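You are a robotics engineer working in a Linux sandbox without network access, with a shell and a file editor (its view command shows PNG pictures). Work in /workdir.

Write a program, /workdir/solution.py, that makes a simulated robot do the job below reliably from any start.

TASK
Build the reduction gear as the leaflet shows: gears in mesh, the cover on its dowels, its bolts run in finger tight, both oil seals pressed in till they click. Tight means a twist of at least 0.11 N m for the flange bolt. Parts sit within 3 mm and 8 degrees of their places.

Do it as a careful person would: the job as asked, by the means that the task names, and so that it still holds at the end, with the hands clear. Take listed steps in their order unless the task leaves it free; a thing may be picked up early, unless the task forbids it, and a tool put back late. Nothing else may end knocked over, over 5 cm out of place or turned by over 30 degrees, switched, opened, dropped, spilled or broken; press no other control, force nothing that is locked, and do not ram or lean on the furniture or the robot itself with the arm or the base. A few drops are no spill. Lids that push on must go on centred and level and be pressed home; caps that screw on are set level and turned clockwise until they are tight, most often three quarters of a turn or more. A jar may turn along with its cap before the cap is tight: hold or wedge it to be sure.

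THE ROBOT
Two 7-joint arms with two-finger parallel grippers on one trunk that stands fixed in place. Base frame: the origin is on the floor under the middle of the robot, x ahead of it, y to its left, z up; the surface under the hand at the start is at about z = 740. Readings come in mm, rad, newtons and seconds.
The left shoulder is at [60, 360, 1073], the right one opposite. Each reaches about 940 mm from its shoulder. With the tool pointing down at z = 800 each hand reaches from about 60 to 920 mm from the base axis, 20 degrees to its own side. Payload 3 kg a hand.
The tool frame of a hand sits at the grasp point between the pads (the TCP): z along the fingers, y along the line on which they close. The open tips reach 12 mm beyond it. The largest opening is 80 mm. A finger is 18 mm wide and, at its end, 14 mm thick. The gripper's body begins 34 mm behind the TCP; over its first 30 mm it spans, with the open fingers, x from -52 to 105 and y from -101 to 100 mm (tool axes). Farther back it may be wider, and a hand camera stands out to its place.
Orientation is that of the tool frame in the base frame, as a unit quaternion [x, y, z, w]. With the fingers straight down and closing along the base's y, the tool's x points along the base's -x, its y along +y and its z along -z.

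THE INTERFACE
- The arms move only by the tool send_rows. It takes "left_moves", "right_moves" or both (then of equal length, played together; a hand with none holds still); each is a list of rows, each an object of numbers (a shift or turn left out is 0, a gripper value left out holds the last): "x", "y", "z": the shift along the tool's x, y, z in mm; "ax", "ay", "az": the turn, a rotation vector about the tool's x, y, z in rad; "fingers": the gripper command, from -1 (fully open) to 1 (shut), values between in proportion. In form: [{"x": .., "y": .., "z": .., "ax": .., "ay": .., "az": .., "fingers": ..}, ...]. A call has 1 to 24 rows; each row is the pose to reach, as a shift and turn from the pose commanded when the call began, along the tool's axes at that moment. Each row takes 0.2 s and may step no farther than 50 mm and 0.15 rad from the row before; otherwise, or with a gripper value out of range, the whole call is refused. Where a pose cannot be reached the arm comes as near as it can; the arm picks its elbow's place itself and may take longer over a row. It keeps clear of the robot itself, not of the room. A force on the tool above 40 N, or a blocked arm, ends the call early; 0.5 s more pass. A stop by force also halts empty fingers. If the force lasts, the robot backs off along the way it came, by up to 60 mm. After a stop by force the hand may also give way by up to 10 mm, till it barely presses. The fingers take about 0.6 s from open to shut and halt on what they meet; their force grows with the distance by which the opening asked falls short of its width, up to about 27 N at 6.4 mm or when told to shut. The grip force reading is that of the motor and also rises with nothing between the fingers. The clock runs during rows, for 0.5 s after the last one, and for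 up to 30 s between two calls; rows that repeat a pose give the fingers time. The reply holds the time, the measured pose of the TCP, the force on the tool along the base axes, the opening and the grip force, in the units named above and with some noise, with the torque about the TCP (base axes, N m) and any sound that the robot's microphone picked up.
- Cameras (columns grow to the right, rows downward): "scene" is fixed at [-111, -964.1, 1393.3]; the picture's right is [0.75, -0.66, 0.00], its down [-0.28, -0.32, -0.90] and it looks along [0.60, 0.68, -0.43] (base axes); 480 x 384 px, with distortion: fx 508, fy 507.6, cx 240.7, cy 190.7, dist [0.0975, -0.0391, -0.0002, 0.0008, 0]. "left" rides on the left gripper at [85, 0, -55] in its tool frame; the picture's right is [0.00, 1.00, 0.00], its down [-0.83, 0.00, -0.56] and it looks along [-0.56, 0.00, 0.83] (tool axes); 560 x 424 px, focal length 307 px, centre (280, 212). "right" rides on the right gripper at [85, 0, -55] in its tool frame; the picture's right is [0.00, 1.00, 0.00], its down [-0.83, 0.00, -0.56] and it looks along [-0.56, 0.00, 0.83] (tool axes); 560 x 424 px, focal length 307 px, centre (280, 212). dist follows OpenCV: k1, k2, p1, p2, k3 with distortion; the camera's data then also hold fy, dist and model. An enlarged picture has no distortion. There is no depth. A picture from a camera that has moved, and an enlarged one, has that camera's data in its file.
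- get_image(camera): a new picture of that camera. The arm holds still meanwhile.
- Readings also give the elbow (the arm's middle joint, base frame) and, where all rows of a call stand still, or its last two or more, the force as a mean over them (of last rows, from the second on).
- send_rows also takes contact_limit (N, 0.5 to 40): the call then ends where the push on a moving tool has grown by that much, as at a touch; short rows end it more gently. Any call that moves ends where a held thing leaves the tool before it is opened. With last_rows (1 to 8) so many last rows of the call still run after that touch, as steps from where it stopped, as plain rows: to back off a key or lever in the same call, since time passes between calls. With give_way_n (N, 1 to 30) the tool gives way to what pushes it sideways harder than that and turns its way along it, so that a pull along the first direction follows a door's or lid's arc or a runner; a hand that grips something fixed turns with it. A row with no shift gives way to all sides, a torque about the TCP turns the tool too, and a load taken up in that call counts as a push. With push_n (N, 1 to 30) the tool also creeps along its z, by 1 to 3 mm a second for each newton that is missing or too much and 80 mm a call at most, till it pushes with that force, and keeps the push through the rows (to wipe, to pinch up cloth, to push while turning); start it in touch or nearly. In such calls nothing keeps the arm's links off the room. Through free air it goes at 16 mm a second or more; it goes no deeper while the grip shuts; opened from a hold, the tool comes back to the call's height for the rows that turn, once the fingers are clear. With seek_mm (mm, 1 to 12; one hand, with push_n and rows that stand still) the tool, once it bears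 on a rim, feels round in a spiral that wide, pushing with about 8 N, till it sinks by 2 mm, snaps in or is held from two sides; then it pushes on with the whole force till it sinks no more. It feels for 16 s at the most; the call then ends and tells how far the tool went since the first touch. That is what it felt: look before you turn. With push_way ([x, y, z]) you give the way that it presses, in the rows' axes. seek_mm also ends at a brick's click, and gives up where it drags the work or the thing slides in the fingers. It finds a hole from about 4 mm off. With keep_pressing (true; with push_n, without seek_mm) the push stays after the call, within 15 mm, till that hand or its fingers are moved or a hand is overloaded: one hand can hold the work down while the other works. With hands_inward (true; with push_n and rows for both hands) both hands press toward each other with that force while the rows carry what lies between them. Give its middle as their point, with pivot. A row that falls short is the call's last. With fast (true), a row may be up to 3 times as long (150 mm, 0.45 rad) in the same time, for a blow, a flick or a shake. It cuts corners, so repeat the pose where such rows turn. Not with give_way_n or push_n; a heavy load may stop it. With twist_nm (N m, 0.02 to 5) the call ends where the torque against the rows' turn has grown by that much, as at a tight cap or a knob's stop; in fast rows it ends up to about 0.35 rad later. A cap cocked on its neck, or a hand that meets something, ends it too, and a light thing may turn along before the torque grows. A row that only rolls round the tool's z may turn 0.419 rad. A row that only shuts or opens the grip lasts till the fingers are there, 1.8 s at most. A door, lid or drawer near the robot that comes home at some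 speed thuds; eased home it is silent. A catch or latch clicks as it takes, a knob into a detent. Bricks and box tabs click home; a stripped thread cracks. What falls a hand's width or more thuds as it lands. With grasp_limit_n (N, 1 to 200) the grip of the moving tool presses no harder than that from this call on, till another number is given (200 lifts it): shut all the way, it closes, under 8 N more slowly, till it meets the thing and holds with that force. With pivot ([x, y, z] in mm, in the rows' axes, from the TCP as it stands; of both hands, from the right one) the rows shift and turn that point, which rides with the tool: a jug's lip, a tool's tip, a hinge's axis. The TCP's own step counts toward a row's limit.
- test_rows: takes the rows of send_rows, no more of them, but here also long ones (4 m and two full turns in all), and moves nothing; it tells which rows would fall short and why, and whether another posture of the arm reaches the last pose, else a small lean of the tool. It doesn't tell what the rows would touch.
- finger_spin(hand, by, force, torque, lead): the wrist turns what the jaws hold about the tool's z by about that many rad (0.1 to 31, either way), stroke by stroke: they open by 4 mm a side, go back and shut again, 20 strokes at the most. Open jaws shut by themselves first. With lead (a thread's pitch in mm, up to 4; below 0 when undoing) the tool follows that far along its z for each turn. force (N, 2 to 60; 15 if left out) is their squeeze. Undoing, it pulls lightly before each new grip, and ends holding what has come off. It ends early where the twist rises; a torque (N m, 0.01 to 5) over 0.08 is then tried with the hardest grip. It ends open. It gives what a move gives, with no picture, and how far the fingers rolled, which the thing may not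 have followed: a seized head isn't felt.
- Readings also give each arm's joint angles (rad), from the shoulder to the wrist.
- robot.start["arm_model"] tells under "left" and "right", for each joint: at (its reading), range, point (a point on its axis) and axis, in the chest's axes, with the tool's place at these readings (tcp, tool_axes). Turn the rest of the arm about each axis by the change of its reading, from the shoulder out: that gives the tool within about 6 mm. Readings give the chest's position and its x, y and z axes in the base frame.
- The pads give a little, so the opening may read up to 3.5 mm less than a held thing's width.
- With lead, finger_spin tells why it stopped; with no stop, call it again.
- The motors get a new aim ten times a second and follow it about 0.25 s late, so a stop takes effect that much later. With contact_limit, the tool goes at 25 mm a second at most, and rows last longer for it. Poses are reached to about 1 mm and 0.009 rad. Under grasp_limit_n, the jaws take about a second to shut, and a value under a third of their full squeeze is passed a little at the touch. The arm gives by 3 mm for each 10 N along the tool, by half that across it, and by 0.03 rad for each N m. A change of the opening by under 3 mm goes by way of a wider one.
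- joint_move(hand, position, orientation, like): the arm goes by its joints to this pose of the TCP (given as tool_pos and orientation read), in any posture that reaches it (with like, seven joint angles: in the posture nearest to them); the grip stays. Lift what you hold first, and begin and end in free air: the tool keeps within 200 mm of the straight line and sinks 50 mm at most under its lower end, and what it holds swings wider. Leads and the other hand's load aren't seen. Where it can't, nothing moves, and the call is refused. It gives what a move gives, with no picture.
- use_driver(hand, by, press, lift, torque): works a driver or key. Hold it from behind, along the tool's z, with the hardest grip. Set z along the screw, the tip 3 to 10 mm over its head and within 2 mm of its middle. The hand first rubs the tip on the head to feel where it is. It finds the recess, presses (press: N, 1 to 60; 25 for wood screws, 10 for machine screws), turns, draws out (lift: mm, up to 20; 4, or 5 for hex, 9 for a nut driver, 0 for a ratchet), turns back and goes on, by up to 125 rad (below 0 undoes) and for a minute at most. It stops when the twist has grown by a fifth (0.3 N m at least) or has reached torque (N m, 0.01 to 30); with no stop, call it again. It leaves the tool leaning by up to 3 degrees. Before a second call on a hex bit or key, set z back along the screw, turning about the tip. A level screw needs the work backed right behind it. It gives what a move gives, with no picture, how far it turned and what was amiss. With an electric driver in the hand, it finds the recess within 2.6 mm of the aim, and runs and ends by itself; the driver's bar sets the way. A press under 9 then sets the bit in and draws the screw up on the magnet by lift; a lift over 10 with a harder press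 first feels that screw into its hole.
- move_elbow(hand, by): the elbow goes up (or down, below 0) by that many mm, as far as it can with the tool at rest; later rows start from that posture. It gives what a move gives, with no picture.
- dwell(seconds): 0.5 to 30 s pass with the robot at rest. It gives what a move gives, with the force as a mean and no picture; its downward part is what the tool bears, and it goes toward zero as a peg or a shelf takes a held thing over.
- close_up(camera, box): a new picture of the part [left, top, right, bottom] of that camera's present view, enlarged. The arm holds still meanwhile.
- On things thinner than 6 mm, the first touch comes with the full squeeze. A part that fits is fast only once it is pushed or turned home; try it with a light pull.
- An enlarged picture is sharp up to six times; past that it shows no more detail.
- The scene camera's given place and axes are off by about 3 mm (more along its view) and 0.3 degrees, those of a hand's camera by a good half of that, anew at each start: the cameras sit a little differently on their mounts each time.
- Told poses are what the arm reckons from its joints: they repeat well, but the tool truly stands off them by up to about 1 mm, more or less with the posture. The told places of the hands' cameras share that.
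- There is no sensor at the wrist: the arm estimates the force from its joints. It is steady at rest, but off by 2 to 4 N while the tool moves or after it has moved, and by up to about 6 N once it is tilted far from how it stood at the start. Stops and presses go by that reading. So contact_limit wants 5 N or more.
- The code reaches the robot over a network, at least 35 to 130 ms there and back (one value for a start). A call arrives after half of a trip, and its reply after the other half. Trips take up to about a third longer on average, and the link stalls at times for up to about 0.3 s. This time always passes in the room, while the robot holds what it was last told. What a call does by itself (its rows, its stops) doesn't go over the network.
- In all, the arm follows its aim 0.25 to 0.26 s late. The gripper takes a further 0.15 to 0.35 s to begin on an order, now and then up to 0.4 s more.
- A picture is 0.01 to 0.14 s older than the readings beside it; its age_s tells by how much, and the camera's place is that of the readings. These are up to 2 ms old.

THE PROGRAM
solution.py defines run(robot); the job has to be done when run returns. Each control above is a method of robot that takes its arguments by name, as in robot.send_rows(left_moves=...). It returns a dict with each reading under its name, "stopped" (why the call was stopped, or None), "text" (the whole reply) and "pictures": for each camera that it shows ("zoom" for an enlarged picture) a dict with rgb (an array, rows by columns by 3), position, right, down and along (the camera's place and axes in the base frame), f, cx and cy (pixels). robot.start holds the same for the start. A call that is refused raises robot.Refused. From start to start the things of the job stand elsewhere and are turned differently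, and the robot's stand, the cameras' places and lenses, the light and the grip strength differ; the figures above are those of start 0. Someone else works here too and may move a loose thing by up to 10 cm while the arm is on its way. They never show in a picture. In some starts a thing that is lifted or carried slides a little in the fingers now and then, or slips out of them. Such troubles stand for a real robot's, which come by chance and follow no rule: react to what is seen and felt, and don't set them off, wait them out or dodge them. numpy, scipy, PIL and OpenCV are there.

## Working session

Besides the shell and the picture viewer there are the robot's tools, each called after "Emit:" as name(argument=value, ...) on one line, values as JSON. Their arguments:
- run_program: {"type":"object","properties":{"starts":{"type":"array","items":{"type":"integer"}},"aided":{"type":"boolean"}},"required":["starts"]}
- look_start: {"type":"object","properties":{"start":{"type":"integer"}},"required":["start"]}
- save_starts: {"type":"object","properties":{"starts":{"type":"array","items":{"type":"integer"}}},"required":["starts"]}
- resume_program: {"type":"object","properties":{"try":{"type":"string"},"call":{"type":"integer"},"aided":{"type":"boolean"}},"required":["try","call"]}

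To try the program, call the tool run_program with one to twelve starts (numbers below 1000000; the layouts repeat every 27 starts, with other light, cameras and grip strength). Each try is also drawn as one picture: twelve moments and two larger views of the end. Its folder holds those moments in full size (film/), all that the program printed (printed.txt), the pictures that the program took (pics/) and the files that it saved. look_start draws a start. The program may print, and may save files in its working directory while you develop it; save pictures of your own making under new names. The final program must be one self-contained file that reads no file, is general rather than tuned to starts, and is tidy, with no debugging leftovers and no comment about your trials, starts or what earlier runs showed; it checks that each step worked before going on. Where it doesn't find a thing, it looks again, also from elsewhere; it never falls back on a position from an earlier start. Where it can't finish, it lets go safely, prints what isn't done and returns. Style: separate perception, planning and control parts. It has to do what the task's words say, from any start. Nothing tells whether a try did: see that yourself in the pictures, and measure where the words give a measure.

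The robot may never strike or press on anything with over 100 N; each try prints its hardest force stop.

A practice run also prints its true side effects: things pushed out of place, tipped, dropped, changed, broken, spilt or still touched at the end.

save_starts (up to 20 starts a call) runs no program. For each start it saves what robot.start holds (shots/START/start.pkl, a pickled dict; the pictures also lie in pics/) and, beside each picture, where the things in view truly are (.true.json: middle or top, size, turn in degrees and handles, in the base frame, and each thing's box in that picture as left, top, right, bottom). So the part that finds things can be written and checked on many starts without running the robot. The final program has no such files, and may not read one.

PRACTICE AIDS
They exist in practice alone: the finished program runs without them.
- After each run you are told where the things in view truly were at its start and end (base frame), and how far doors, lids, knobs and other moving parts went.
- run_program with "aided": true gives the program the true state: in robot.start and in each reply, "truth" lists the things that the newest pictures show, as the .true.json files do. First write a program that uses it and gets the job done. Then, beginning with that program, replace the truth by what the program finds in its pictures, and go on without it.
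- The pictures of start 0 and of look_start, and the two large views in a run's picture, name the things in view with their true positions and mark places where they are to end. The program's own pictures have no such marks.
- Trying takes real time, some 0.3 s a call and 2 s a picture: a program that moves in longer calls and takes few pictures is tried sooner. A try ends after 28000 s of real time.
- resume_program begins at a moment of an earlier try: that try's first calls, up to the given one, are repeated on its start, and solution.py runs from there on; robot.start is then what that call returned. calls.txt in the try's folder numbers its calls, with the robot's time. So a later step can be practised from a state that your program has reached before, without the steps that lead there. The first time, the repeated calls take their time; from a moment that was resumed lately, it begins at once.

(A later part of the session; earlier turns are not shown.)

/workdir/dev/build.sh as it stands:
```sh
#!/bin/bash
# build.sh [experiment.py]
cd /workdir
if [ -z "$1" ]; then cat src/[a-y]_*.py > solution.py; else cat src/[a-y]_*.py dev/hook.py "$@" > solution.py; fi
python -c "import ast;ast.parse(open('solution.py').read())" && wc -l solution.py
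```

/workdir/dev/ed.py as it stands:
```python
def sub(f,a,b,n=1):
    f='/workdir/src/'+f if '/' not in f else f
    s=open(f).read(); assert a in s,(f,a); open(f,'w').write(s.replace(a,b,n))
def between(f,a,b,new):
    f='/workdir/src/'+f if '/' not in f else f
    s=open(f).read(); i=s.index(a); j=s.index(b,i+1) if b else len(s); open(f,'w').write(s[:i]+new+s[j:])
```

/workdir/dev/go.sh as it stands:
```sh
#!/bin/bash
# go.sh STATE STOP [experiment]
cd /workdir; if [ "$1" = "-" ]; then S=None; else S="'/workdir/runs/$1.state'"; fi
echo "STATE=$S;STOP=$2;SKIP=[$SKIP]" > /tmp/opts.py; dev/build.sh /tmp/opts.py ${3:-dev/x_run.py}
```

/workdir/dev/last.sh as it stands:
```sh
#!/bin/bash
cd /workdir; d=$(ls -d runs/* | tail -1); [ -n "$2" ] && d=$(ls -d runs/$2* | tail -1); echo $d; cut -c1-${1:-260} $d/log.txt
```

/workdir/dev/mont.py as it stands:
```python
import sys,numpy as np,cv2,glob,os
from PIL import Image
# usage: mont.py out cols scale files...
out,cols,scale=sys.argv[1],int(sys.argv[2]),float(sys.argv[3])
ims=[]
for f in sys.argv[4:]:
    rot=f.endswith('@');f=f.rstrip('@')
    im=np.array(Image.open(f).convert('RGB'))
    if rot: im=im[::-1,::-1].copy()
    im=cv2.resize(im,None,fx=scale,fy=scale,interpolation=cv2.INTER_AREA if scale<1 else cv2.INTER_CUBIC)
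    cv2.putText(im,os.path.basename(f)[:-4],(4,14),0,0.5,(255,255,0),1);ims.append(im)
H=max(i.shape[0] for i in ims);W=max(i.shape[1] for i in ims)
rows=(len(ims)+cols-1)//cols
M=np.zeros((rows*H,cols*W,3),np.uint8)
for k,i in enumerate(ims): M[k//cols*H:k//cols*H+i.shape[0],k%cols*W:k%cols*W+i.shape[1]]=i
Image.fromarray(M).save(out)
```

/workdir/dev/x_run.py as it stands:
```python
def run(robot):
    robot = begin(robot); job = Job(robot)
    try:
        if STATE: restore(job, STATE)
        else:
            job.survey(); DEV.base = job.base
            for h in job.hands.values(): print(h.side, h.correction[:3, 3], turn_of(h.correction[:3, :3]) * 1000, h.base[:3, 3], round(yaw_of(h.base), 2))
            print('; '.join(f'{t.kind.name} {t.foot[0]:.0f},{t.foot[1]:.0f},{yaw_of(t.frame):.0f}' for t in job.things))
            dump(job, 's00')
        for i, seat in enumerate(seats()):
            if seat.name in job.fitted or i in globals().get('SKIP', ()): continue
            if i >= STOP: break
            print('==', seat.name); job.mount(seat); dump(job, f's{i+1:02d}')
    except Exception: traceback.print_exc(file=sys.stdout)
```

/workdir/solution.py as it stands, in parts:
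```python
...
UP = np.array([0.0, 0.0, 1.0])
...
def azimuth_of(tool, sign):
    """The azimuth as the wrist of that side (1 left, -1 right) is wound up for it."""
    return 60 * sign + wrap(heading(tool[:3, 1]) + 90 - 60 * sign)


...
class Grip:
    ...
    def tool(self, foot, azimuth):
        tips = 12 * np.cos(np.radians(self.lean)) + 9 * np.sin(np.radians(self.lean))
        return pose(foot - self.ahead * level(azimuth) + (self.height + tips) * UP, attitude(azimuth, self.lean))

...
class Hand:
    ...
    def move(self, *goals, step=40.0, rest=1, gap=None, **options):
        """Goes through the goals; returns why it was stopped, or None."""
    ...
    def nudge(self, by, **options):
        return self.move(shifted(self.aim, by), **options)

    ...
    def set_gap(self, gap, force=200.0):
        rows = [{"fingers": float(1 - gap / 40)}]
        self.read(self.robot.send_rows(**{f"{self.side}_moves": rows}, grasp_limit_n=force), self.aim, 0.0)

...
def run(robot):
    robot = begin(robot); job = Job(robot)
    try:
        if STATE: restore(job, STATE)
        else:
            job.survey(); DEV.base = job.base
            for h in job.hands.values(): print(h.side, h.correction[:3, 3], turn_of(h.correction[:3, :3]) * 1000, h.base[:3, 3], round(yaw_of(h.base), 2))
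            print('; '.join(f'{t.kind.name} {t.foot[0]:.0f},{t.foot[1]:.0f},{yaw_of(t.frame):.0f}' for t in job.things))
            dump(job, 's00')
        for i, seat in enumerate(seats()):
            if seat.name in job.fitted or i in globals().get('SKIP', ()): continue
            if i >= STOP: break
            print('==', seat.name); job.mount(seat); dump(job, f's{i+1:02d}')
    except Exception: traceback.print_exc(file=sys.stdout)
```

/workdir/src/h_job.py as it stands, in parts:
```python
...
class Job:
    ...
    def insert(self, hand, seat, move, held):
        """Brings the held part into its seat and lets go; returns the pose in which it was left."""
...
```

```bash
cd /workdir; dev/last.sh 220
```

```text
runs/025_start0
== right bolt
  v0163_0 standing bolt 0.84 [ -61.84 -293.09  -19.72] yaw 31.0 tilt [ 0.06 -0.05]
  plan right strain 37.8 lean 10 pick 1 place 4
  166 lower err [ 0.13 -0.14  0.05] F [-0.2  0.6 -0.4]
  167 gap 0 -> 12.1 gf 27.5 F [-0.2  0.4 -0.4]
  v0170_1 held bolt 0.72 moved [-0.21 -0.24 -0.04] turned [0.36 0.45 0.51] gap 12.1
  v0171_2 refine cover 0.07 [ 0.08  0.2  -0.02] yaw 0.0 tilt [-0.  0.]
  175 lower err [ 0.32 -0.84 52.4 ] F [-1.6  0.5  0. ]
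  176 lower err [ 0.02 -0.54  0.  ] F [-0.2 -0.1  1.7]
  177 gap 17.0 -> 17.2 gf 0.0 F [-0.6  0.8  1.2]
  v0179_3 best bolt 0.79 [  0.05 -82.22   0.35] yaw 33.8 tilt [0.27 0.1 ]
stance Move(strain=np.float64(25.631307488651476), part=None, sign=-1.0, grip=Grip(lean=10, height=61.5, ahead=0, width=13, phase=90, pitch=60), pick=None, place=np.int64(-65), stop=None)
  v0181_4 best bolt 0.67 [  0.41 -82.59   0.12] yaw 33.8 tilt [ 0.15 -0.03]
  184 lower err [-0.06 -0.37  0.14] F [-1.   1.8  0.6]
  185 gap 0 -> 12.1 gf 27.1 F [0.4 2.1 0.4]
0 12.1 [-1.7  0.9  1. ] [-0.28  0.07  0.09] [-0.09, -0.02, 0.13] -95 [-0.16 -0.37  0.08]
  187 gap 22 -> 22.2 gf 0.1 F [-1.4  0.6  0.7]
  189 gap 0 -> 12.1 gf 27.1 F [-2.7 -1.5 -1.4]
1 12.1 [-1.8  1.   0.2] [-0.03 -0.04 -0.07] [-0.17, -0.01, 0.07] -95 [-0.16 -0.27 -0.31]
  191 gap 22 -> 22.2 gf 0.2 F [-0.9  0.8  0.7]
  193 gap 0 -> 12.1 gf 27.3 F [-0.1 -1.6 -0.7]
2 12.1 [-0.7  0.8 -0.7] [ 0.08  0.18 -0.04] [-0.16, -0.12, -0.09] -95 [-0.06  0.13  0.19]
  195 gap 22 -> 22.2 gf 0.0 F [-0.4  1.2 -0.7]
  197 gap 0 -> 12.1 gf 26.9 F [ 1.   1.5 -0.7]
3 12.1 [ 0.3  0.9 -0.6] [ 0.16  0.   -0.11] [-0.04, 0.2, -0.15] -95 [-0.26 -0.27  0.1 ]
  199 gap 22 -> 22.2 gf 0.1 F [ 0.6  1.2 -0.6]
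  201 gap 0 -> 12.1 gf 26.4 F [-0.8  0.7 -0.9]
4 12.1 [-0.9  1.  -0.6] [-0.15  0.11 -0.14] [-0.27, 0.07, -0.04] -95 [-0.16 -0.07 -0.09]
  203 gap 22 -> 22.2 gf 0.1 F [ 0.   0.8 -0.5]
  205 gap 0 -> 12.1 gf 27.2 F [-0.5 -0.5 -1.3]
5 12.1 [-3.   0.1  0.5] [-0.06  0.01 -0.24] [-0.15, -0.11, -0.07] -95 [-0.16 -0.07 -0.18]
  207 gap 22 -> 22.2 gf 0.1 F [-1.2 -0.2  0.5]
  209 gap 0 -> 12.1 gf 27.1 F [-0.5  1.2 -0.3]
6 12.1 [-1.2  0.8 -1.1] [-0.26  0.05 -0.06] [-0.19, 0.02, -0.05] -95 [-0.36  0.23 -0.77]
  211 gap 22 -> 22.2 gf 0.1 F [-0.7  1.2 -1. ]
  213 gap 0 -> 12.1 gf 27.3 F [-0.2  1.5 -0.7]
7 12.1 [ 4.1  0.3 -0.9] [-0.04 -0.05 -0.1 ] [-0.15, -0.01, -0.11] -95 [-0.26 -0.77 -0.36]
  215 gap 22 -> 22.2 gf 0.1 F [-0.5  1.  -0.8]
  217 gap 0 -> 12.1 gf 27.2 F [ 0.5  1.5 -0.9]
8 12.1 [-0.2  1.4  0.2] [-0.3   0.13 -0.16] [-0.13, 0.04, -0.13] -95 [-0.06  0.03  0.34]
  219 gap 22 -> 22.2 gf 0.0 F [ 0.2  0.3 -0.1]
  221 gap 0 -> 12.1 gf 27.4 F [-0.3  1.9  1.2]
9 12.1 [-0.1  3.1 -2.5] [-0.21 -0.07 -0.04] [-0.25, 0.04, 0.03] -95 [-0.06  0.33 -0.55]
  223 gap 22 -> 22.2 gf 0.2 F [-1.   2.1  0.5]
  225 gap 0 -> 12.1 gf 27.5 F [ 1.   0.9 -1. ]
10 12.1 [-0.3  0.5 -0.1] [-0.02  0.06 -0.06] [-0.19, 0.07, -0.03] -95 [-0.26  0.23  0.96]
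  227 gap 22 -> 21.8 gf 0.1 F [-0.6  1.2 -0.7]
  229 gap 0 -> 12.1 gf 27.5 F [-1.   2.1 -0.4]
11 12.1 [-2.8 -1.1 -1.5] [-0.31  0.01 -0.07] [-0.17, 0.08, 0.1] -95 [-0.16 -0.27 -0.93]
  231 gap 22 -> 22.2 gf 0.0 F [-0.6  0.8 -0.3]
  233 gap 0 -> 12.1 gf 27.0 F [ 0.8  0.8 -1. ]
12 12.1 [-0.9  0.8 -0.4] [-0.18  0.05 -0.19] [-0.12, 0.19, 0.03] -95 [-0.06 -0.17  0.68]
  235 gap 22 -> 22.2 gf 0.1 F [-0.4  0.8 -0.7]
  237 gap 0 -> 12.1 gf 27.5 F [-0.9  0.6 -0.4]
13 12.1 [-3.8 -0.1 -2.6] [-0.05 -0.02  0.  ] [-0.13, 0.02, -0.04] -95 [-0.26 -0.17 -0.41]
  239 gap 22 -> 22.2 gf 0.0 F [ 0.2  1.4 -1.2]
  241 gap 0 -> 12.1 gf 27.0 F [-1.9 -1.4  0. ]
14 12.1 [-1.3 -1.6  0.4] [-0.11  0.01 -0.07] [-0.16, 0.18, 0.1] -95 [-0.16  0.13  0.39]
  243 gap 22 -> 22.2 gf 0.1 F [ 0.3 -0.5  0. ]
  245 gap 0 -> 12.1 gf 26.3 F [-1.7 -0.7  0.2]
15 12.1 [-2.7  0.1 -1.3] [-0.02 -0.01 -0.05] [-0.21, -0.07, 0.07] -95 [-0.16  0.03 -0.2 ]
  247 gap 22 -> 22.2 gf 0.1 F [-0.9  1.2 -1.1]
  249 gap 0 -> 12.1 gf 27.3 F [-1.  -0.2 -0.5]
16 12.1 [-1.5 -0.2  0.7] [-0.07  0.04 -0.11] [-0.18, -0.17, -0.02] -95 [-0.16  0.13 -0.19]
  251 gap 22 -> 22.2 gf 0.1 F [-0.6  0.1  0.3]
  253 gap 0 -> 12.1 gf 27.1 F [ 1.9  1.8 -0.3]
17 12.1 [-2.1 -0.8  1.6] [-0.05  0.02 -0.1 ] [-0.09, -0.07, -0.1] -95 [-0.26 -0.07  0.62]
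  255 gap 22 -> 22.2 gf 0.0 F [-0.3 -0.2 -1.1]
  257 gap 0 -> 12.1 gf 27.2 F [ 0.8  1.3 -0.4]
18 12.1 [-6.1 -2.3 -1.6] [-0.09  0.13 -0.03] [-0.13, -0.1, 0.09] -96 [-0.26 -0.67 -1.07]
  259 gap 22 -> 22.2 gf 0.1 F [-0.9  0.3 -1.5]
  261 gap 0 -> 12.1 gf 27.1 F [-4.1 -2.6 -0.4]
19 12.1 [-2.5  0.   1.3] [ 0.05  0.07 -0.25] [-0.09, 0.08, -0.03] -94 [-0.06  0.13  1.14]
  263 gap 22 -> 21.8 gf 0.1 F [-0.2  1.  -1.4]
  265 gap 0 -> 12.1 gf 27.0 F [-1.3  0.1 -0.1]
20 12.1 [2.  1.4 0. ] [-0.1  -0.01 -0.1 ] [-0.21, 0.3, -0.16] -95 [-0.26 -0.37 -1.06]
  267 gap 22 -> 22.2 gf 0.1 F [ 0.6 -0.1 -0.5]
  269 gap 0 -> 12.1 gf 26.9 F [ 1.   1.8 -0.5]
21 12.1 [-2.2 -0.2  0.1] [-0.21  0.04 -0.1 ] [-0.16, 0.01, -0.01] -95 [-0.16  0.43  0.55]
  271 gap 22 -> 22.2 gf 0.1 F [-1.4  0.1 -0.2]
  273 gap 0 -> 12.1 gf 26.8 F [0.2 1.  0.3]
22 12.1 [-3.2 -2.3  0.5] [-0.34  0.26 -0.12] [-0.28, 0.03, -0.11] -95 [-0.16 -0.77 -0.24]
  275 gap 22 -> 22.2 gf 0.1 F [-0.3  1.8 -0.7]
  277 gap 0 -> 12.1 gf 26.9 F [-2.1  0.1  1. ]
23 12.1 [-2.  -0.6 -0.6] [-0.36  0.05 -0.08] [-0.11, 0.01, 0.0] -95 [-0.36  0.33 -0.03]
  279 gap 22 -> 22.2 gf 0.1 F [-0.7  0.3 -0.8]
  281 gap 0 -> 12.1 gf 26.7 F [ 0.3  0.8 -0.3]
24 12.1 [-1.1  0.3 -1.2] [-0.08 -0.15  0.05] [-0.18, -0.02, -0.02] -95 [-0.46 -0.37 -0.02]
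  283 gap 22 -> 22.2 gf 0.1 F [-0.4  0.4 -1.2]
  285 gap 0 -> 12.1 gf 27.0 F [-3.1 -0.4  0. ]
25 12.1 [-2.3 -0.4 -0.4] [-0.13  0.18 -0.07] [-0.01, 0.09, -0.1] -95 [ 0.04  0.13 -0.21]
  287 gap 22 -> 22.2 gf 0.1 F [-0.6  0.4 -0.7]
  289 gap 0 -> 12.1 gf 27.3 F [-1.9  1.3 -1.1]
26 12.1 [ 3.6  3.8 -1.4] [-0.23 -0.01 -0.07] [-0.2, -0.06, -0.13] -95 [ 0.04  0.43 -0.11]
  291 gap 22 -> 22.2 gf 0.1 F [-0.2  1.3 -1.3]
  293 gap 0 -> 12.1 gf 26.8 F [-1.2 -0.3  1.6]
27 12.1 [ 0.1  2.3 -1. ] [-0.01 -0.04 -0.12] [-0.21, 0.1, 0.01] -95 [-0.06  0.03  0.  ]
  295 gap 22 -> 22.2 gf 0.0 F [ 0.3  1.4 -1.3]
  297 gap 0 -> 12.1 gf 26.7 F [ 0.7  1.7 -1.2]
28 12.1 [-0.5  0.8  0.4] [-0.2  -0.07  0.12] [-0.14, 0.08, -0.08] -95 [-0.36 -0.47  0.31]
  299 gap 22 -> 22.2 gf 0.0 F [-0.4  0.5  0.6]
  301 gap 0 -> 12.1 gf 26.7 F [-0.9  1.3  0. ]
    [302 send_rows t=524.2] stopped in row 8 (right hand): the torque grew by the amount asked; the commanded pose is now the measured one
  302 move right z 69.1 err [-0.16  0.53  0.32] F [-0.4  1.5 -1.6] T [-0.12, -0.01, 0.19] gap 12.5 {'twist_nm': 0.25}
29 12.5 [-0.4  1.5 -1.6] [-0.31  0.06 -0.12] [-0.12, -0.01, 0.19] -77 [-0.16  0.53  0.32]
  303 gap 22 -> 22.2 gf 0.1 F [-0.3  0.8 -1.6]
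  v0305_5 best bolt 0.66 [  0.48 -82.61  -5.98] yaw -40.8 tilt [-0.17 -0.14]
STATE s16 call 306 t 528.3 wall 383
== near bolt
  v0308_6 standing bolt 0.85 [ -84.49 -335.83  -19.72] yaw 91.1 tilt [0.02 0.01]
  plan right strain 38.2 lean 10 pick 1 place 16
  311 lower err [0.22 0.44 0.17] F [-1.8  0.7  0.1]
  312 gap 0 -> 12.1 gf 27.1 F [-1.7  1.2  0. ]
  v0315_7 held bolt 0.67 moved [-0.28 -0.24 -0.28] turned [0.33 0.42 0.49] gap 12.1
  v0316_8 refine cover 0.05 [ 0.02 -0.11  0.06] yaw 0.0 tilt [ 0. -0.]
  320 lower err [ 0.29  0.35 52.67] F [0.  1.9 0.2]
  321 lower err [ 0.39  0.45 52.57] F [-0.2  2.2  0.4]
  v0323_9 held bolt 0.64 moved [-0.01 -0.06  0.17] turned [ 0.23 -0.13 -0.26] gap 12.1
  v0324_10 refine cover 0.05 [-0.23  0.08  0.  ] yaw 0.0 tilt [0. 0.]
  328 lower err [-0.19 -0.25 52.43] F [-1.9  1.4 -0.8]
  329 lower err [ 0.21  0.25 52.33] F [-2.1  1.2 -0.9]
  v0331_11 held bolt 0.68 moved [-0.08  0.01  0.27] turned [ 0.31 -2.9   0.07] gap 12.1
  v0332_12 refine cover 0.06 [-0.16 -0.18 -0.06] yaw 0.0 tilt [0. 0.]
  336 lower err [ 0.47  0.69 52.47] F [ 0.6  1.1 -0.8]
  337 lower err [ 0.17  0.49 52.37] F [-0.2  0.8 -0.6]
Traceback (most recent call last):
  File "solution.py", line 1683, in run
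    print('==', seat.name); job.mount(seat); dump(job, f's{i+1:02d}')
                            ~~~~~~~~~^^^^^^
  File "solution.py", line 1561, in mount
    self.confirm(hand, seat, self.insert(hand, seat, move, held))
                             ~~~~~~~~~~~^^^^^^^^^^^^^^^^^^^^^^^^
  File "solution.py", line 1473, in insert
    raise Trouble(f"the {shape.name} does not go in")
<run_path>.Trouble: the bolt does not go in
```

```bash
cd /workdir/runs/025_start0; python ../../dev/mont.py /tmp/m.png 3 1.1 v0170_1.jpg v0171_2.jpg v0179_3.jpg v0181_4.jpg v0305_5.jpg v0316_8.jpg
```

```text
(no output)
```

View /tmp/m.png

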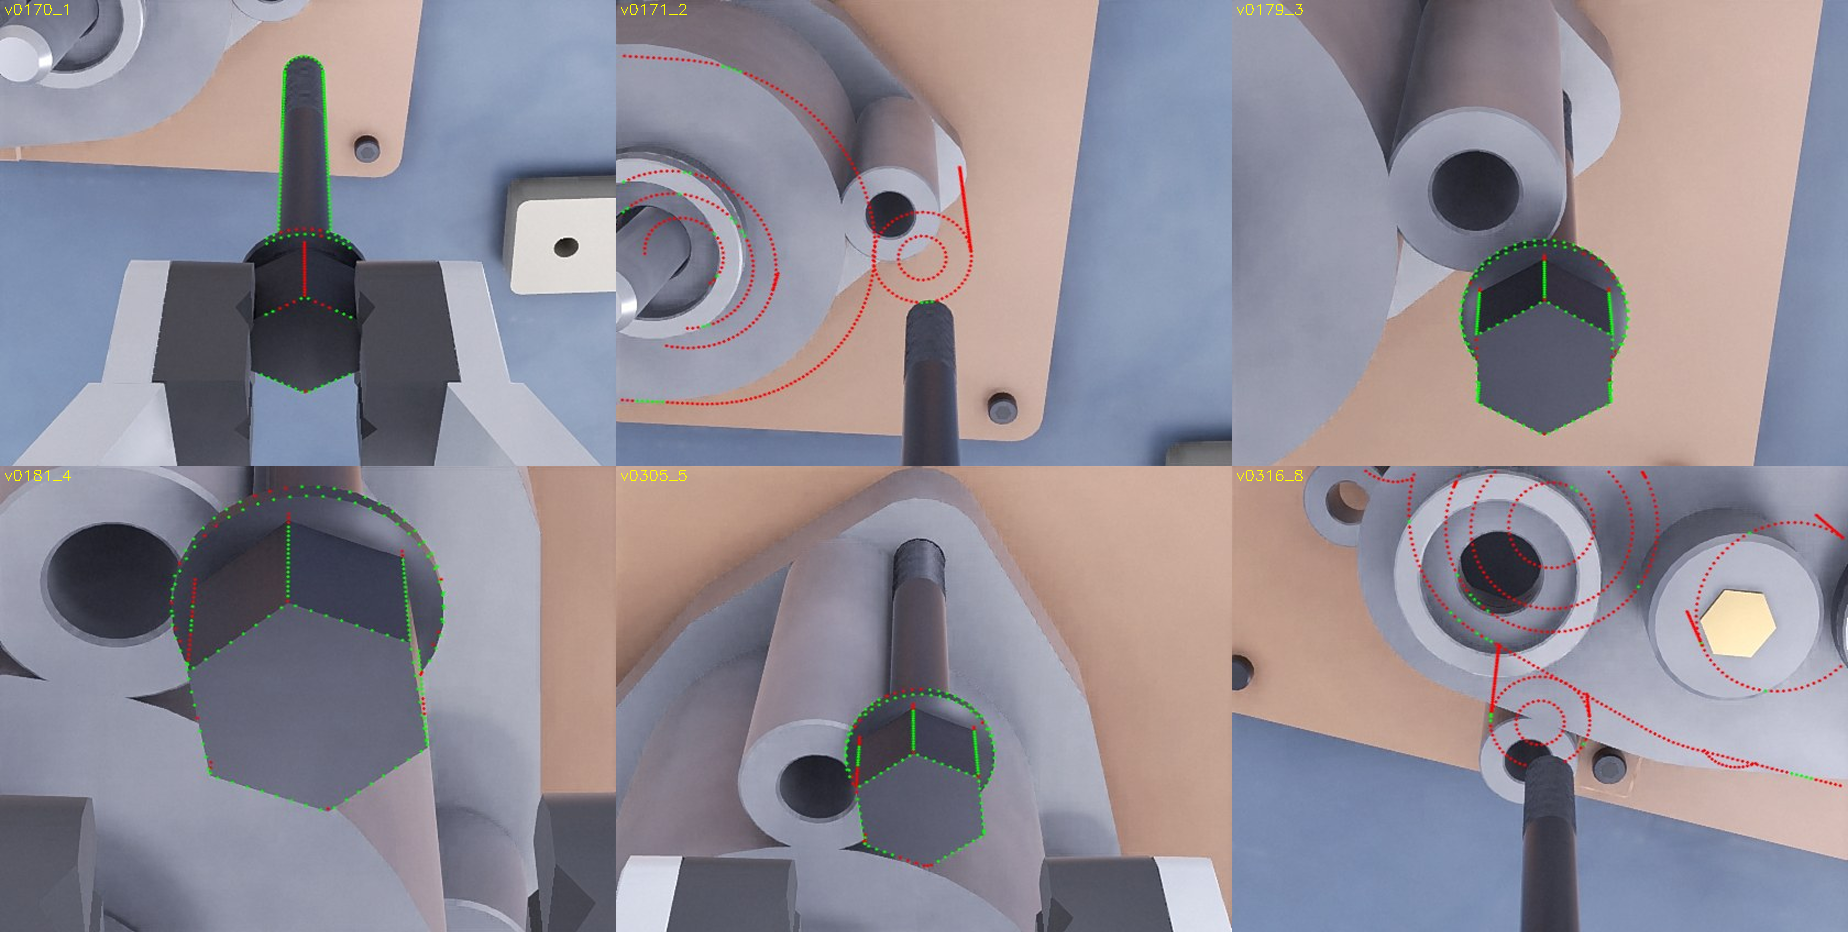

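View /workdir/runs/025_start0/film.png

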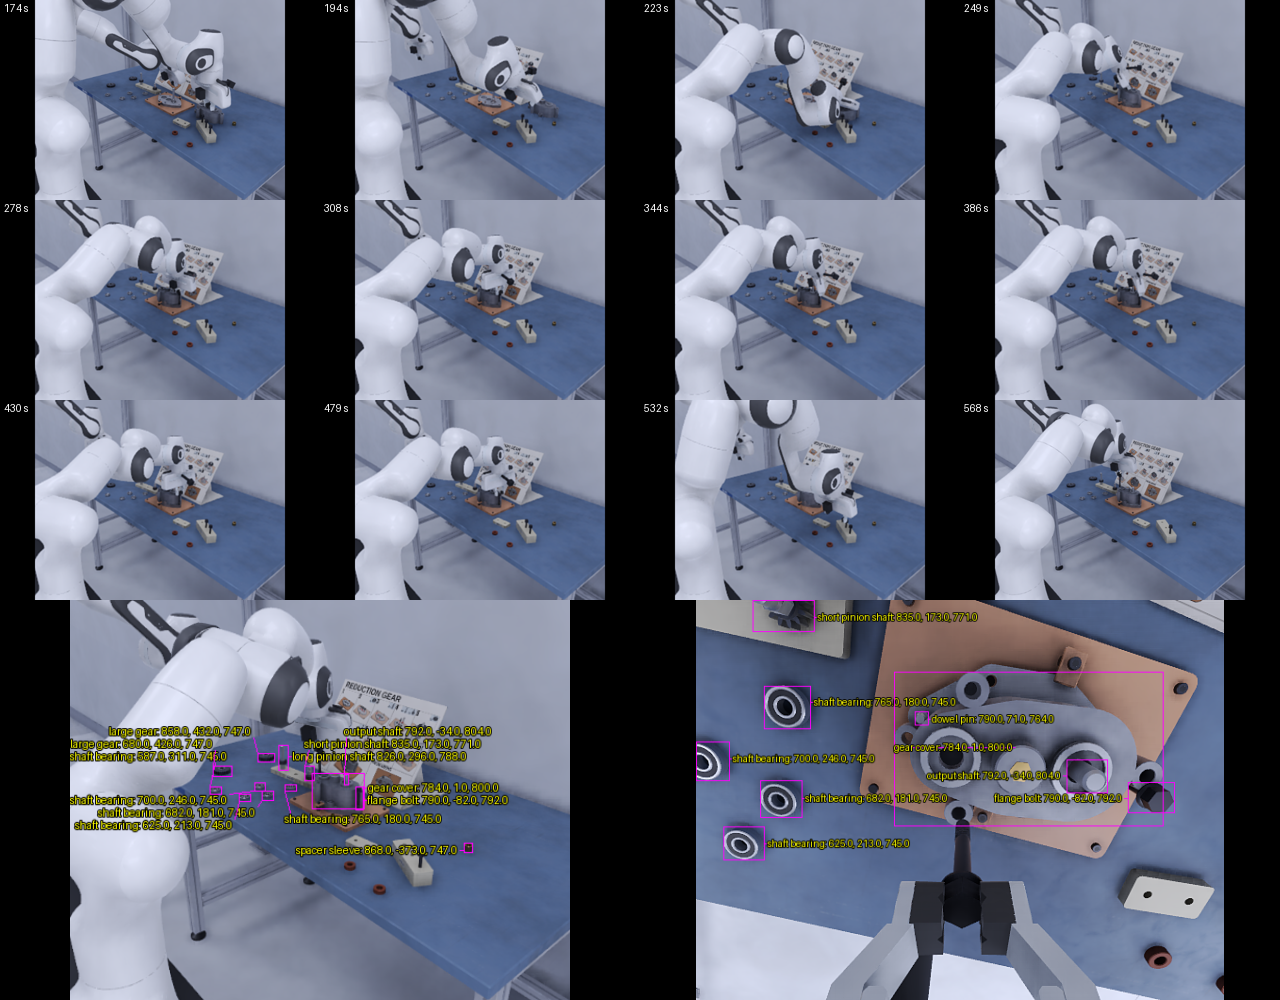

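```bash
cd /workdir; python - <<'E'
import sys; sys.path.insert(0,'dev')
from ed import *
between('h_job.py','        for stroke in range(45):','        hand.nudge(22 * UP, step=10)','''        for stroke in range(45):
            foot = foot - (start - stance.place + 30) / 360 * 1.25 * UP
            stopped = hand.move(hand.aim, grip.tool(foot, stance.place - 30), gap=0, rest=0, twist_nm=0.25)
            print(stroke, hand.gap, hand.force, hand.reply[f"{hand.side}_torque"], round(azimuth_of(hand.tool, hand.sign)), (hand.tool - grip.tool(foot, 0))[:3, 3])
            reached = azimuth_of(hand.tool, hand.sign)
            if stopped and stroke > 0 and was:
                hand.set_gap(22)
                break
            was = stopped
            start = reached + 60 * (reached < stance.place - 12)
            start = stance.place + 30 if not stopped else start
            hand.move(hand.aim, grip.tool(foot, start), gap=22)
''')
E
SKIP=0,2,5,7,8,9,10,11,12,13,15,17,19 dev/go.sh 022_start0/s07 20
sed -i 's/for i, seat in enumerate(seats()):/for i, seat in sorted(enumerate(seats()), key=lambda p: p[0] == 16):/' solution.py
```

```text
1685 solution.py
```

Emit:
resume_program(try="022_start0", call=114)

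```text
start 0: the program ran to its end; ended at 620 s after 191 calls; force stops 0; side effects: none; picture: runs/026_start0/film.png
truly, at the start (base frame, mm): shaft bearing middle [620.0, 62.0, 745.0], turned -61.0 degrees; shaft bearing middle [682.0, 181.0, 745.0], turned -107.0 degrees; shaft bearing middle [765.0, 180.0, 745.0], turned -81.0 degrees; shaft bearing middle [700.0, 246.0, 745.0], turned -123.0 degrees; shaft bearing middle [587.0, 311.0, 745.0], turned -123.0 degrees; shaft bearing middle [625.0, 213.0, 745.0], turned -109.0 degrees; long pinion shaft middle [826.0, 296.0, 788.0], turned -86.0 degrees; short pinion shaft middle [835.0, 173.0, 771.0], turned -86.0 degrees; output shaft middle [830.0, 235.0, 788.0], turned -86.0 degrees; large gear middle [680.0, 426.0, 747.0], turned -55.0 degrees; large gear middle [858.0, 432.0, 747.0], turned -112.0 degrees; spacer sleeve middle [868.0, -373.0, 747.0], turned -71.0 degrees; gear cover middle [828.0, -247.0, 776.0], turned -88.0 degrees; dowel pin middle [683.0, -183.0, 758.0], turned -85.0 degrees; dowel pin middle [687.0, -226.0, 758.0], turned -85.0 degrees; flange bolt middle [729.0, -294.0, 779.0], turned -119.0 degrees
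truly, at the end (base frame, mm): shaft bearing middle [790.0, -38.0, 764.0], turned -77.0 degrees; shaft bearing middle [682.0, 181.0, 745.0], turned -107.0 degrees; shaft bearing middle [765.0, 180.0, 745.0], turned -81.0 degrees; shaft bearing middle [700.0, 246.0, 745.0], turned -123.0 degrees; shaft bearing middle [587.0, 311.0, 745.0], turned -123.0 degrees; shaft bearing middle [625.0, 213.0, 745.0], turned -109.0 degrees; long pinion shaft middle [826.0, 296.0, 788.0], turned -86.0 degrees; short pinion shaft middle [835.0, 173.0, 771.0], turned -86.0 degrees; output shaft middle [790.0, -38.0, 803.0], turned -105.0 degrees; large gear middle [680.0, 426.0, 747.0], turned -55.0 degrees; large gear middle [858.0, 432.0, 747.0], turned -112.0 degrees; spacer sleeve middle [868.0, -373.0, 747.0], turned -71.0 degrees; gear cover middle [786.0, -5.0, 800.0], turned -90.0 degrees; dowel pin middle [790.0, 72.0, 764.0], turned -72.0 degrees; dowel pin middle [746.0, -20.0, 764.0], turned -98.0 degrees; flange bolt middle [753.0, 30.0, 792.0], turned -51.0 degrees
```

```bash
cd /workdir; dev/last.sh 220
```

```text
runs/026_start0
== cover
  v0117_0 standing cover 0.81 [  40.34 -240.68  -23.02] yaw 2.4 tilt [-0.04  0.03]
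  plan right strain 34.8 lean 26 pick -39 place -42
  120 lower err [-0.1   0.37 -0.04] F [-0.6 -0.2 -0.3]
  121 gap 0 -> 0.0 gf 20.9 F [-0.4 -0.2 -0.3]
cover: the fingers did not close on the cover
  122 gap 6.0 -> 5.9 gf 0.0 F [-0.5 -0.2 -0.3]
  v0131_1 best cover 0.78 [ 138.34 -252.79  -23.26] yaw 6.2 tilt [-0.12 -0.06]
  v0133_2 standing cover 0.80 [ 138.31 -253.39  -23.32] yaw 6.2 tilt [-0.04  0.04]
  plan right strain 48.1 lean 55 pick -36 place 14
  136 lower err [ 0.01 -0.44 -0.09] F [-0.8 -0.3  0.2]
  137 gap 0 -> 27.7 gf 27.3 F [-1.1 -0.4  0.2]
  141 lower err [0.2  0.32 1.06] F [-1.3  1.2  1.7]
  142 gap 32.0 -> 31.6 gf 0.1 F [-1.2  1.8  0.5]
  v0145_3 standing cover 0.79 [  11.26 -225.24  -23.57] yaw 56.2 tilt [-0.06 -0.  ]
  plan right strain 34.4 lean 26 pick 14 place -42
  148 lower err [ 0.38 -0.17 -0.14] F [-0.3  0.1  0.7]
  149 gap 0 -> 27.7 gf 27.0 F [0.3 0.1 0.4]
  v0152_4 held cover 0.74 moved [-0.14 -0.33  0.13] turned [ 0.43 -0.11 -0.05] gap 27.7
  v0153_5 refine base 0.98 [-0.18 -0.3   0.05] yaw -0.0 tilt [-0. -0.]
  157 lower err [-0.13  0.01  0.06] F [ 0.1  1.3 -4.4]
  158 gap 32.0 -> 31.6 gf 0.0 F [ 0.4  0.3 -0.9]
  v0160_6 best cover 0.77 [-0.25 -0.25  1.09] yaw -0.2 tilt [-0.01  0.12]
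STATE s15 call 161 t 254.2 wall 119
== output seal
  v0163_7 standing seal 0.77 [-203.43 -351.23  -24.  ] yaw -0.1 tilt [-0.09  0.02]
  plan right strain 23.2 lean 15 pick -12 place 52
  166 lower err [-0.81  0.2   0.62] F [-0.2  0.2 -0.4]
  167 gap 0 -> 25.4 gf 5.8 F [-0.2  0.1 -0.4]
  v0170_8 held seal 0.74 moved [ 0.04 -0.27 -0.09] turned [-0.03  0.01 -0.  ] gap 25.4
  v0171_9 refine output shaft 0.78 [ -0.28 -37.85  -4.27] yaw -41.7 tilt [-0.11 -0.27]
  175 lower err [ 0.71  0.12 -0.27] F [-0.7  0.2  0.9]
  176 gap 30.0 -> 30.0 gf 0.1 F [-0.7  0.3  0.9]
  v0178_10 best seal 0.60 [ -0.59 -38.19  58.74] yaw 64.1 tilt [-0.16 -0.06]
stance Move(strain=np.float64(2.1508996470069963), part=None, sign=-1.0, grip=Grip(lean=8, height=np.float64(10.0), ahead=np.float64(-7.242335407153348), width=15, phase=0.0, pitch=6.0), pick=None, place=np.int64(-30), s
  182 lower err [0.38 0.38 1.9 ] F [-0.6  1.3  3.5]
    [183 send_rows t=287.7] heard: snap
  183 lower err [-0.12  0.28  2.9 ] F [-0.1  2.1  6.4]
  184 lower err [-0.02  0.28  2.9 ] F [0.2 2.1 8.8]
  185 lower err [-0.02  0.28  2.9 ] F [-1.6  1.  11.9]
  186 lower err [-0.02  0.28  2.8 ] F [-5.3  0.7 15.1]
  187 lower err [0.08 0.28 2.8 ] F [-6.3  0.2 16.9]
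  188 move right z 99.4 err [-0.57 -0.69 -9.88] F [-1.1  0.5 -1.9] T [-0.21, -0.14, 0.02] gap 16.4 {}
  v0189_11 best seal 0.69 [ -0.19 -38.18  57.85] yaw 0.0 tilt [-0.23  0.05]
STATE s19 call 190 t 294.8 wall 179
== near bolt
  v0192_12 standing bolt 0.85 [ -61.33 -293.71  -19.67] yaw -28.9 tilt [ 0.05 -0.05]
  plan right strain 38.2 lean 10 pick 1 place 16
  195 lower err [0.15 0.02 0.3 ] F [-0.6  0.8 -0.5]
  196 gap 0 -> 12.1 gf 26.6 F [-0.3  0.8 -0.5]
  v0199_13 held bolt 0.70 moved [-0.21 -0.24 -0.01] turned [0.09 0.41 0.62] gap 12.1
  v0200_14 refine cover 0.61 [-0.26  0.69  0.37] yaw -0.1 tilt [ 0.01 -0.  ]
  204 lower err [ 0.11 -0.56  0.14] F [ 1.5 -0.5 -0.6]
  205 gap 17.0 -> 17.2 gf 0.1 F [ 0.4  0.9 -0.2]
  v0207_15 best bolt 0.74 [-37.68  30.51   0.52] yaw -14.3 tilt [ 0.44 -0.35]
stance Move(strain=np.float64(12.945543270136568), part=None, sign=-1.0, grip=Grip(lean=10, height=61.5, ahead=0, width=13, phase=90, pitch=60), pick=None, place=np.int64(10), stop=None)
  v0209_16 best bolt 0.81 [-37.31  30.17   0.14] yaw -14.2 tilt [ 0.1  -0.12]
  212 lower err [-0.12 -0.23 -0.56] F [0.6 0.8 0.2]
0 12.1 [-0.8  0.  -0.6] [-0.08, -0.02, -0.13] -20 [-0.12 -0.53 -0.54]
1 12.1 [ 1.2 -1.  -0.3] [-0.23, 0.02, -0.1] -20 [ 0.48 -0.63  0.27]
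2 12.1 [ 1.   1.  -0.5] [-0.34, -0.12, -0.11] -20 [ 0.18 -0.53 -0.42]
3 12.1 [ 1.6  0.2 -1.1] [-0.24, -0.06, -0.27] -20 [ 0.08 -0.43 -0.51]
4 12.1 [-1.9 -2.9  3. ] [-0.27, -0.05, -0.09] -20 [-0.12 -0.33  0.79]
5 12.1 [ 0.5 -0.4 -0.1] [-0.15, -0.06, -0.14] -20 [ 0.38 -0.53 -0.6 ]
6 12.1 [-1.3 -0.1  2. ] [-0.37, -0.08, -0.14] -20 [ 0.28 -0.63  0.41]
7 12.1 [ 1.4 -1.2 -1.8] [-0.14, 0.0, -0.13] -20 [ 0.18 -0.53 -0.28]
8 12.1 [ 1.1 -0.8 -0.8] [-0.16, 0.11, 0.04] -20 [ 0.18 -0.63 -0.37]
9 12.1 [ 2.8 -1.1 -0.4] [-0.31, 0.16, -0.08] -20 [ 0.48 -0.63  0.34]
10 12.1 [ 2.7 -0.6 -0.4] [-0.17, 0.12, -0.17] -20 [ 0.38 -0.33  0.44]
11 12.1 [ 1.6 -1.2 -0.4] [-0.22, -0.06, 0.06] -20 [ 0.28 -0.43 -0.25]
12 12.1 [ 2.6 -0.2 -0.7] [-0.12, -0.05, -0.2] -20 [ 0.08 -0.43 -0.44]
13 12.1 [ 2.2  0.6 -0.7] [-0.14, 0.06, -0.05] -21 [ 0.08 -0.53  0.47]
14 12.1 [ 2.7 -0.8 -0.5] [-0.22, 0.08, -0.25] -20 [ 0.08 -0.23 -0.02]
15 12.1 [ 4.4 -0.5 -0.5] [-0.04, 0.18, -0.23] -20 [ 0.38 -0.43  0.19]
16 12.1 [-1.6  0.4 -2.9] [-0.02, -0.09, -0.11] -20 [ 0.08 -0.53 -0.91]
17 12.1 [-1.4 -0.2 -1.4] [-0.05, -0.1, 0.07] -20 [-0.02 -0.43  0.4 ]
18 12.1 [ 0.7 -2.4  0.4] [-0.08, 0.05, -0.04] -20 [ 0.28 -0.43  0.21]
19 12.1 [ 1.3 -0.1 -0.2] [-0.07, -0.01, -0.09] -20 [ 0.48 -0.53  0.22]
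20 12.1 [-0.5  0.   0.4] [-0.09, -0.06, -0.1] -20 [ 0.08 -0.23 -0.37]
21 12.1 [ 1.3 -0.9 -1.3] [-0.08, 0.03, 0.03] -20 [ 0.38 -0.33  0.04]
22 12.1 [-2.9 -1.2  0.3] [-0.21, 0.05, -0.16] -20 [-0.62 -0.33 -0.16]
23 12.1 [ 2.7  1.  -0.3] [-0.33, 0.1, 0.04] -21 [ 0.78 -0.53 -0.55]
24 12.1 [ 1.7 -2.2 -0.5] [-0.12, -0.04, 0.03] -20 [-0.22 -0.43  0.56]
25 12.1 [ 0.   0.7 -3.1] [-0.11, 0.07, -0.16] -20 [ 0.08 -0.43 -0.33]
26 12.1 [ 1.1 -1.1 -0.2] [-0.25, -0.04, -0.08] -20 [ 0.08 -0.43 -0.02]
27 12.1 [-2.5 -3.6  0.2] [-0.07, 0.11, -0.14] -20 [ 0.38 -0.63  0.29]
28 12.1 [-0.4 -2.1 -2. ] [-0.06, 0.1, 0.01] -20 [ 0.18 -0.53 -0.11]
29 14.0 [-1.3 -3.2  1.9] [-0.28, -0.03, -0.02] -20 [ 0.08 -0.63  0.4 ]
30 14.0 [-0.7 -3.1  0.3] [-0.06, 0.14, -0.14] -20 [-0.02 -0.63 -0.29]
31 14.0 [-0.1 -1.1 -0.4] [-0.13, -0.05, -0.02] -20 [-0.02 -0.63 -0.08]
    [277 send_rows t=535.6] stopped in row 8 (right hand): the torque grew by the amount asked; the commanded pose is now the measured one
  277 move right z 68.7 err [ 0.78 -0.33  0.43] F [-1.5 -0.7 -0.7] T [-0.08, -0.03, 0.06] gap 12.9 {'twist_nm': 0.25}
32 12.9 [-1.5 -0.7 -0.7] [-0.08, -0.03, 0.06] 3 [ 0.78 -0.33  0.43]
33 14.0 [ 0.2 -0.8  1.6] [-0.07, 0.08, 0.09] -20 [-0.12 -0.43  0.21]
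34 14.0 [ 1.5  0.5 -0.4] [-0.2, -0.12, -0.14] -20 [ 0.18 -0.63 -0.28]
35 14.0 [-0.7 -1.2  0.6] [-0.15, 0.18, 0.05] -20 [-0.52 -0.33 -0.17]
    [285 send_rows t=559.2] stopped in row 8 (right hand): the torque grew by the amount asked; the commanded pose is now the measured one
  285 move right z 67.6 err [-0.42 -0.43  0.03] F [ 0.9 -0.2 -1.6] T [-0.16, 0.08, 0.06] gap 13.3 {'twist_nm': 0.25}
36 13.3 [ 0.9 -0.2 -1.6] [-0.16, 0.08, 0.06] -2 [-0.42 -0.43  0.03]
37 14.0 [ 2.8 -1.6 -0.7] [0.04, -0.16, -0.04] -20 [ 0.78 -0.83  0.4 ]
38 14.0 [-1.3 -3.2  2.2] [-0.11, 0.06, -0.12] -20 [ 0.68 -0.73  0.61]
39 14.0 [-1.8 -3.6  3.5] [-0.24, -0.03, 0.0] -20 [-0.02 -0.53  0.72]
40 14.0 [ 1.4 -0.8  1.5] [-0.4, 0.12, -0.12] -20 [-0.12 -0.43  0.83]
    [295 send_rows t=594.8] stopped in row 8 (right hand): the torque grew by the amount asked; the commanded pose is now the measured one
  295 move right z 67.8 err [ 0.28 -0.23  1.34] F [-0.6  1.3  0.5] T [-0.47, 0.16, 0.03] gap 12.5 {'twist_nm': 0.25}
41 12.5 [-0.6  1.3  0.5] [-0.47, 0.16, 0.03] 3 [ 0.28 -0.23  1.34]
42 14.0 [ 2.  -1.   1.9] [-0.09, 0.13, -0.07] -20 [-0.02 -0.53  1.12]
43 14.0 [ 0.3 -1.   3.8] [-0.2, -0.06, 0.12] -20 [ 0.58 -0.63  1.33]
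44 14.0 [-0.3 -1.7  4.3] [0.0, -0.08, 0.06] -20 [ 0.98 -0.63  1.53]
  v0304_17 best bolt 0.74 [-37.27  30.13  -5.71] yaw -21.3 tilt [-0.06  0.14]
STATE s17 call 305 t 620.2 wall 666
```

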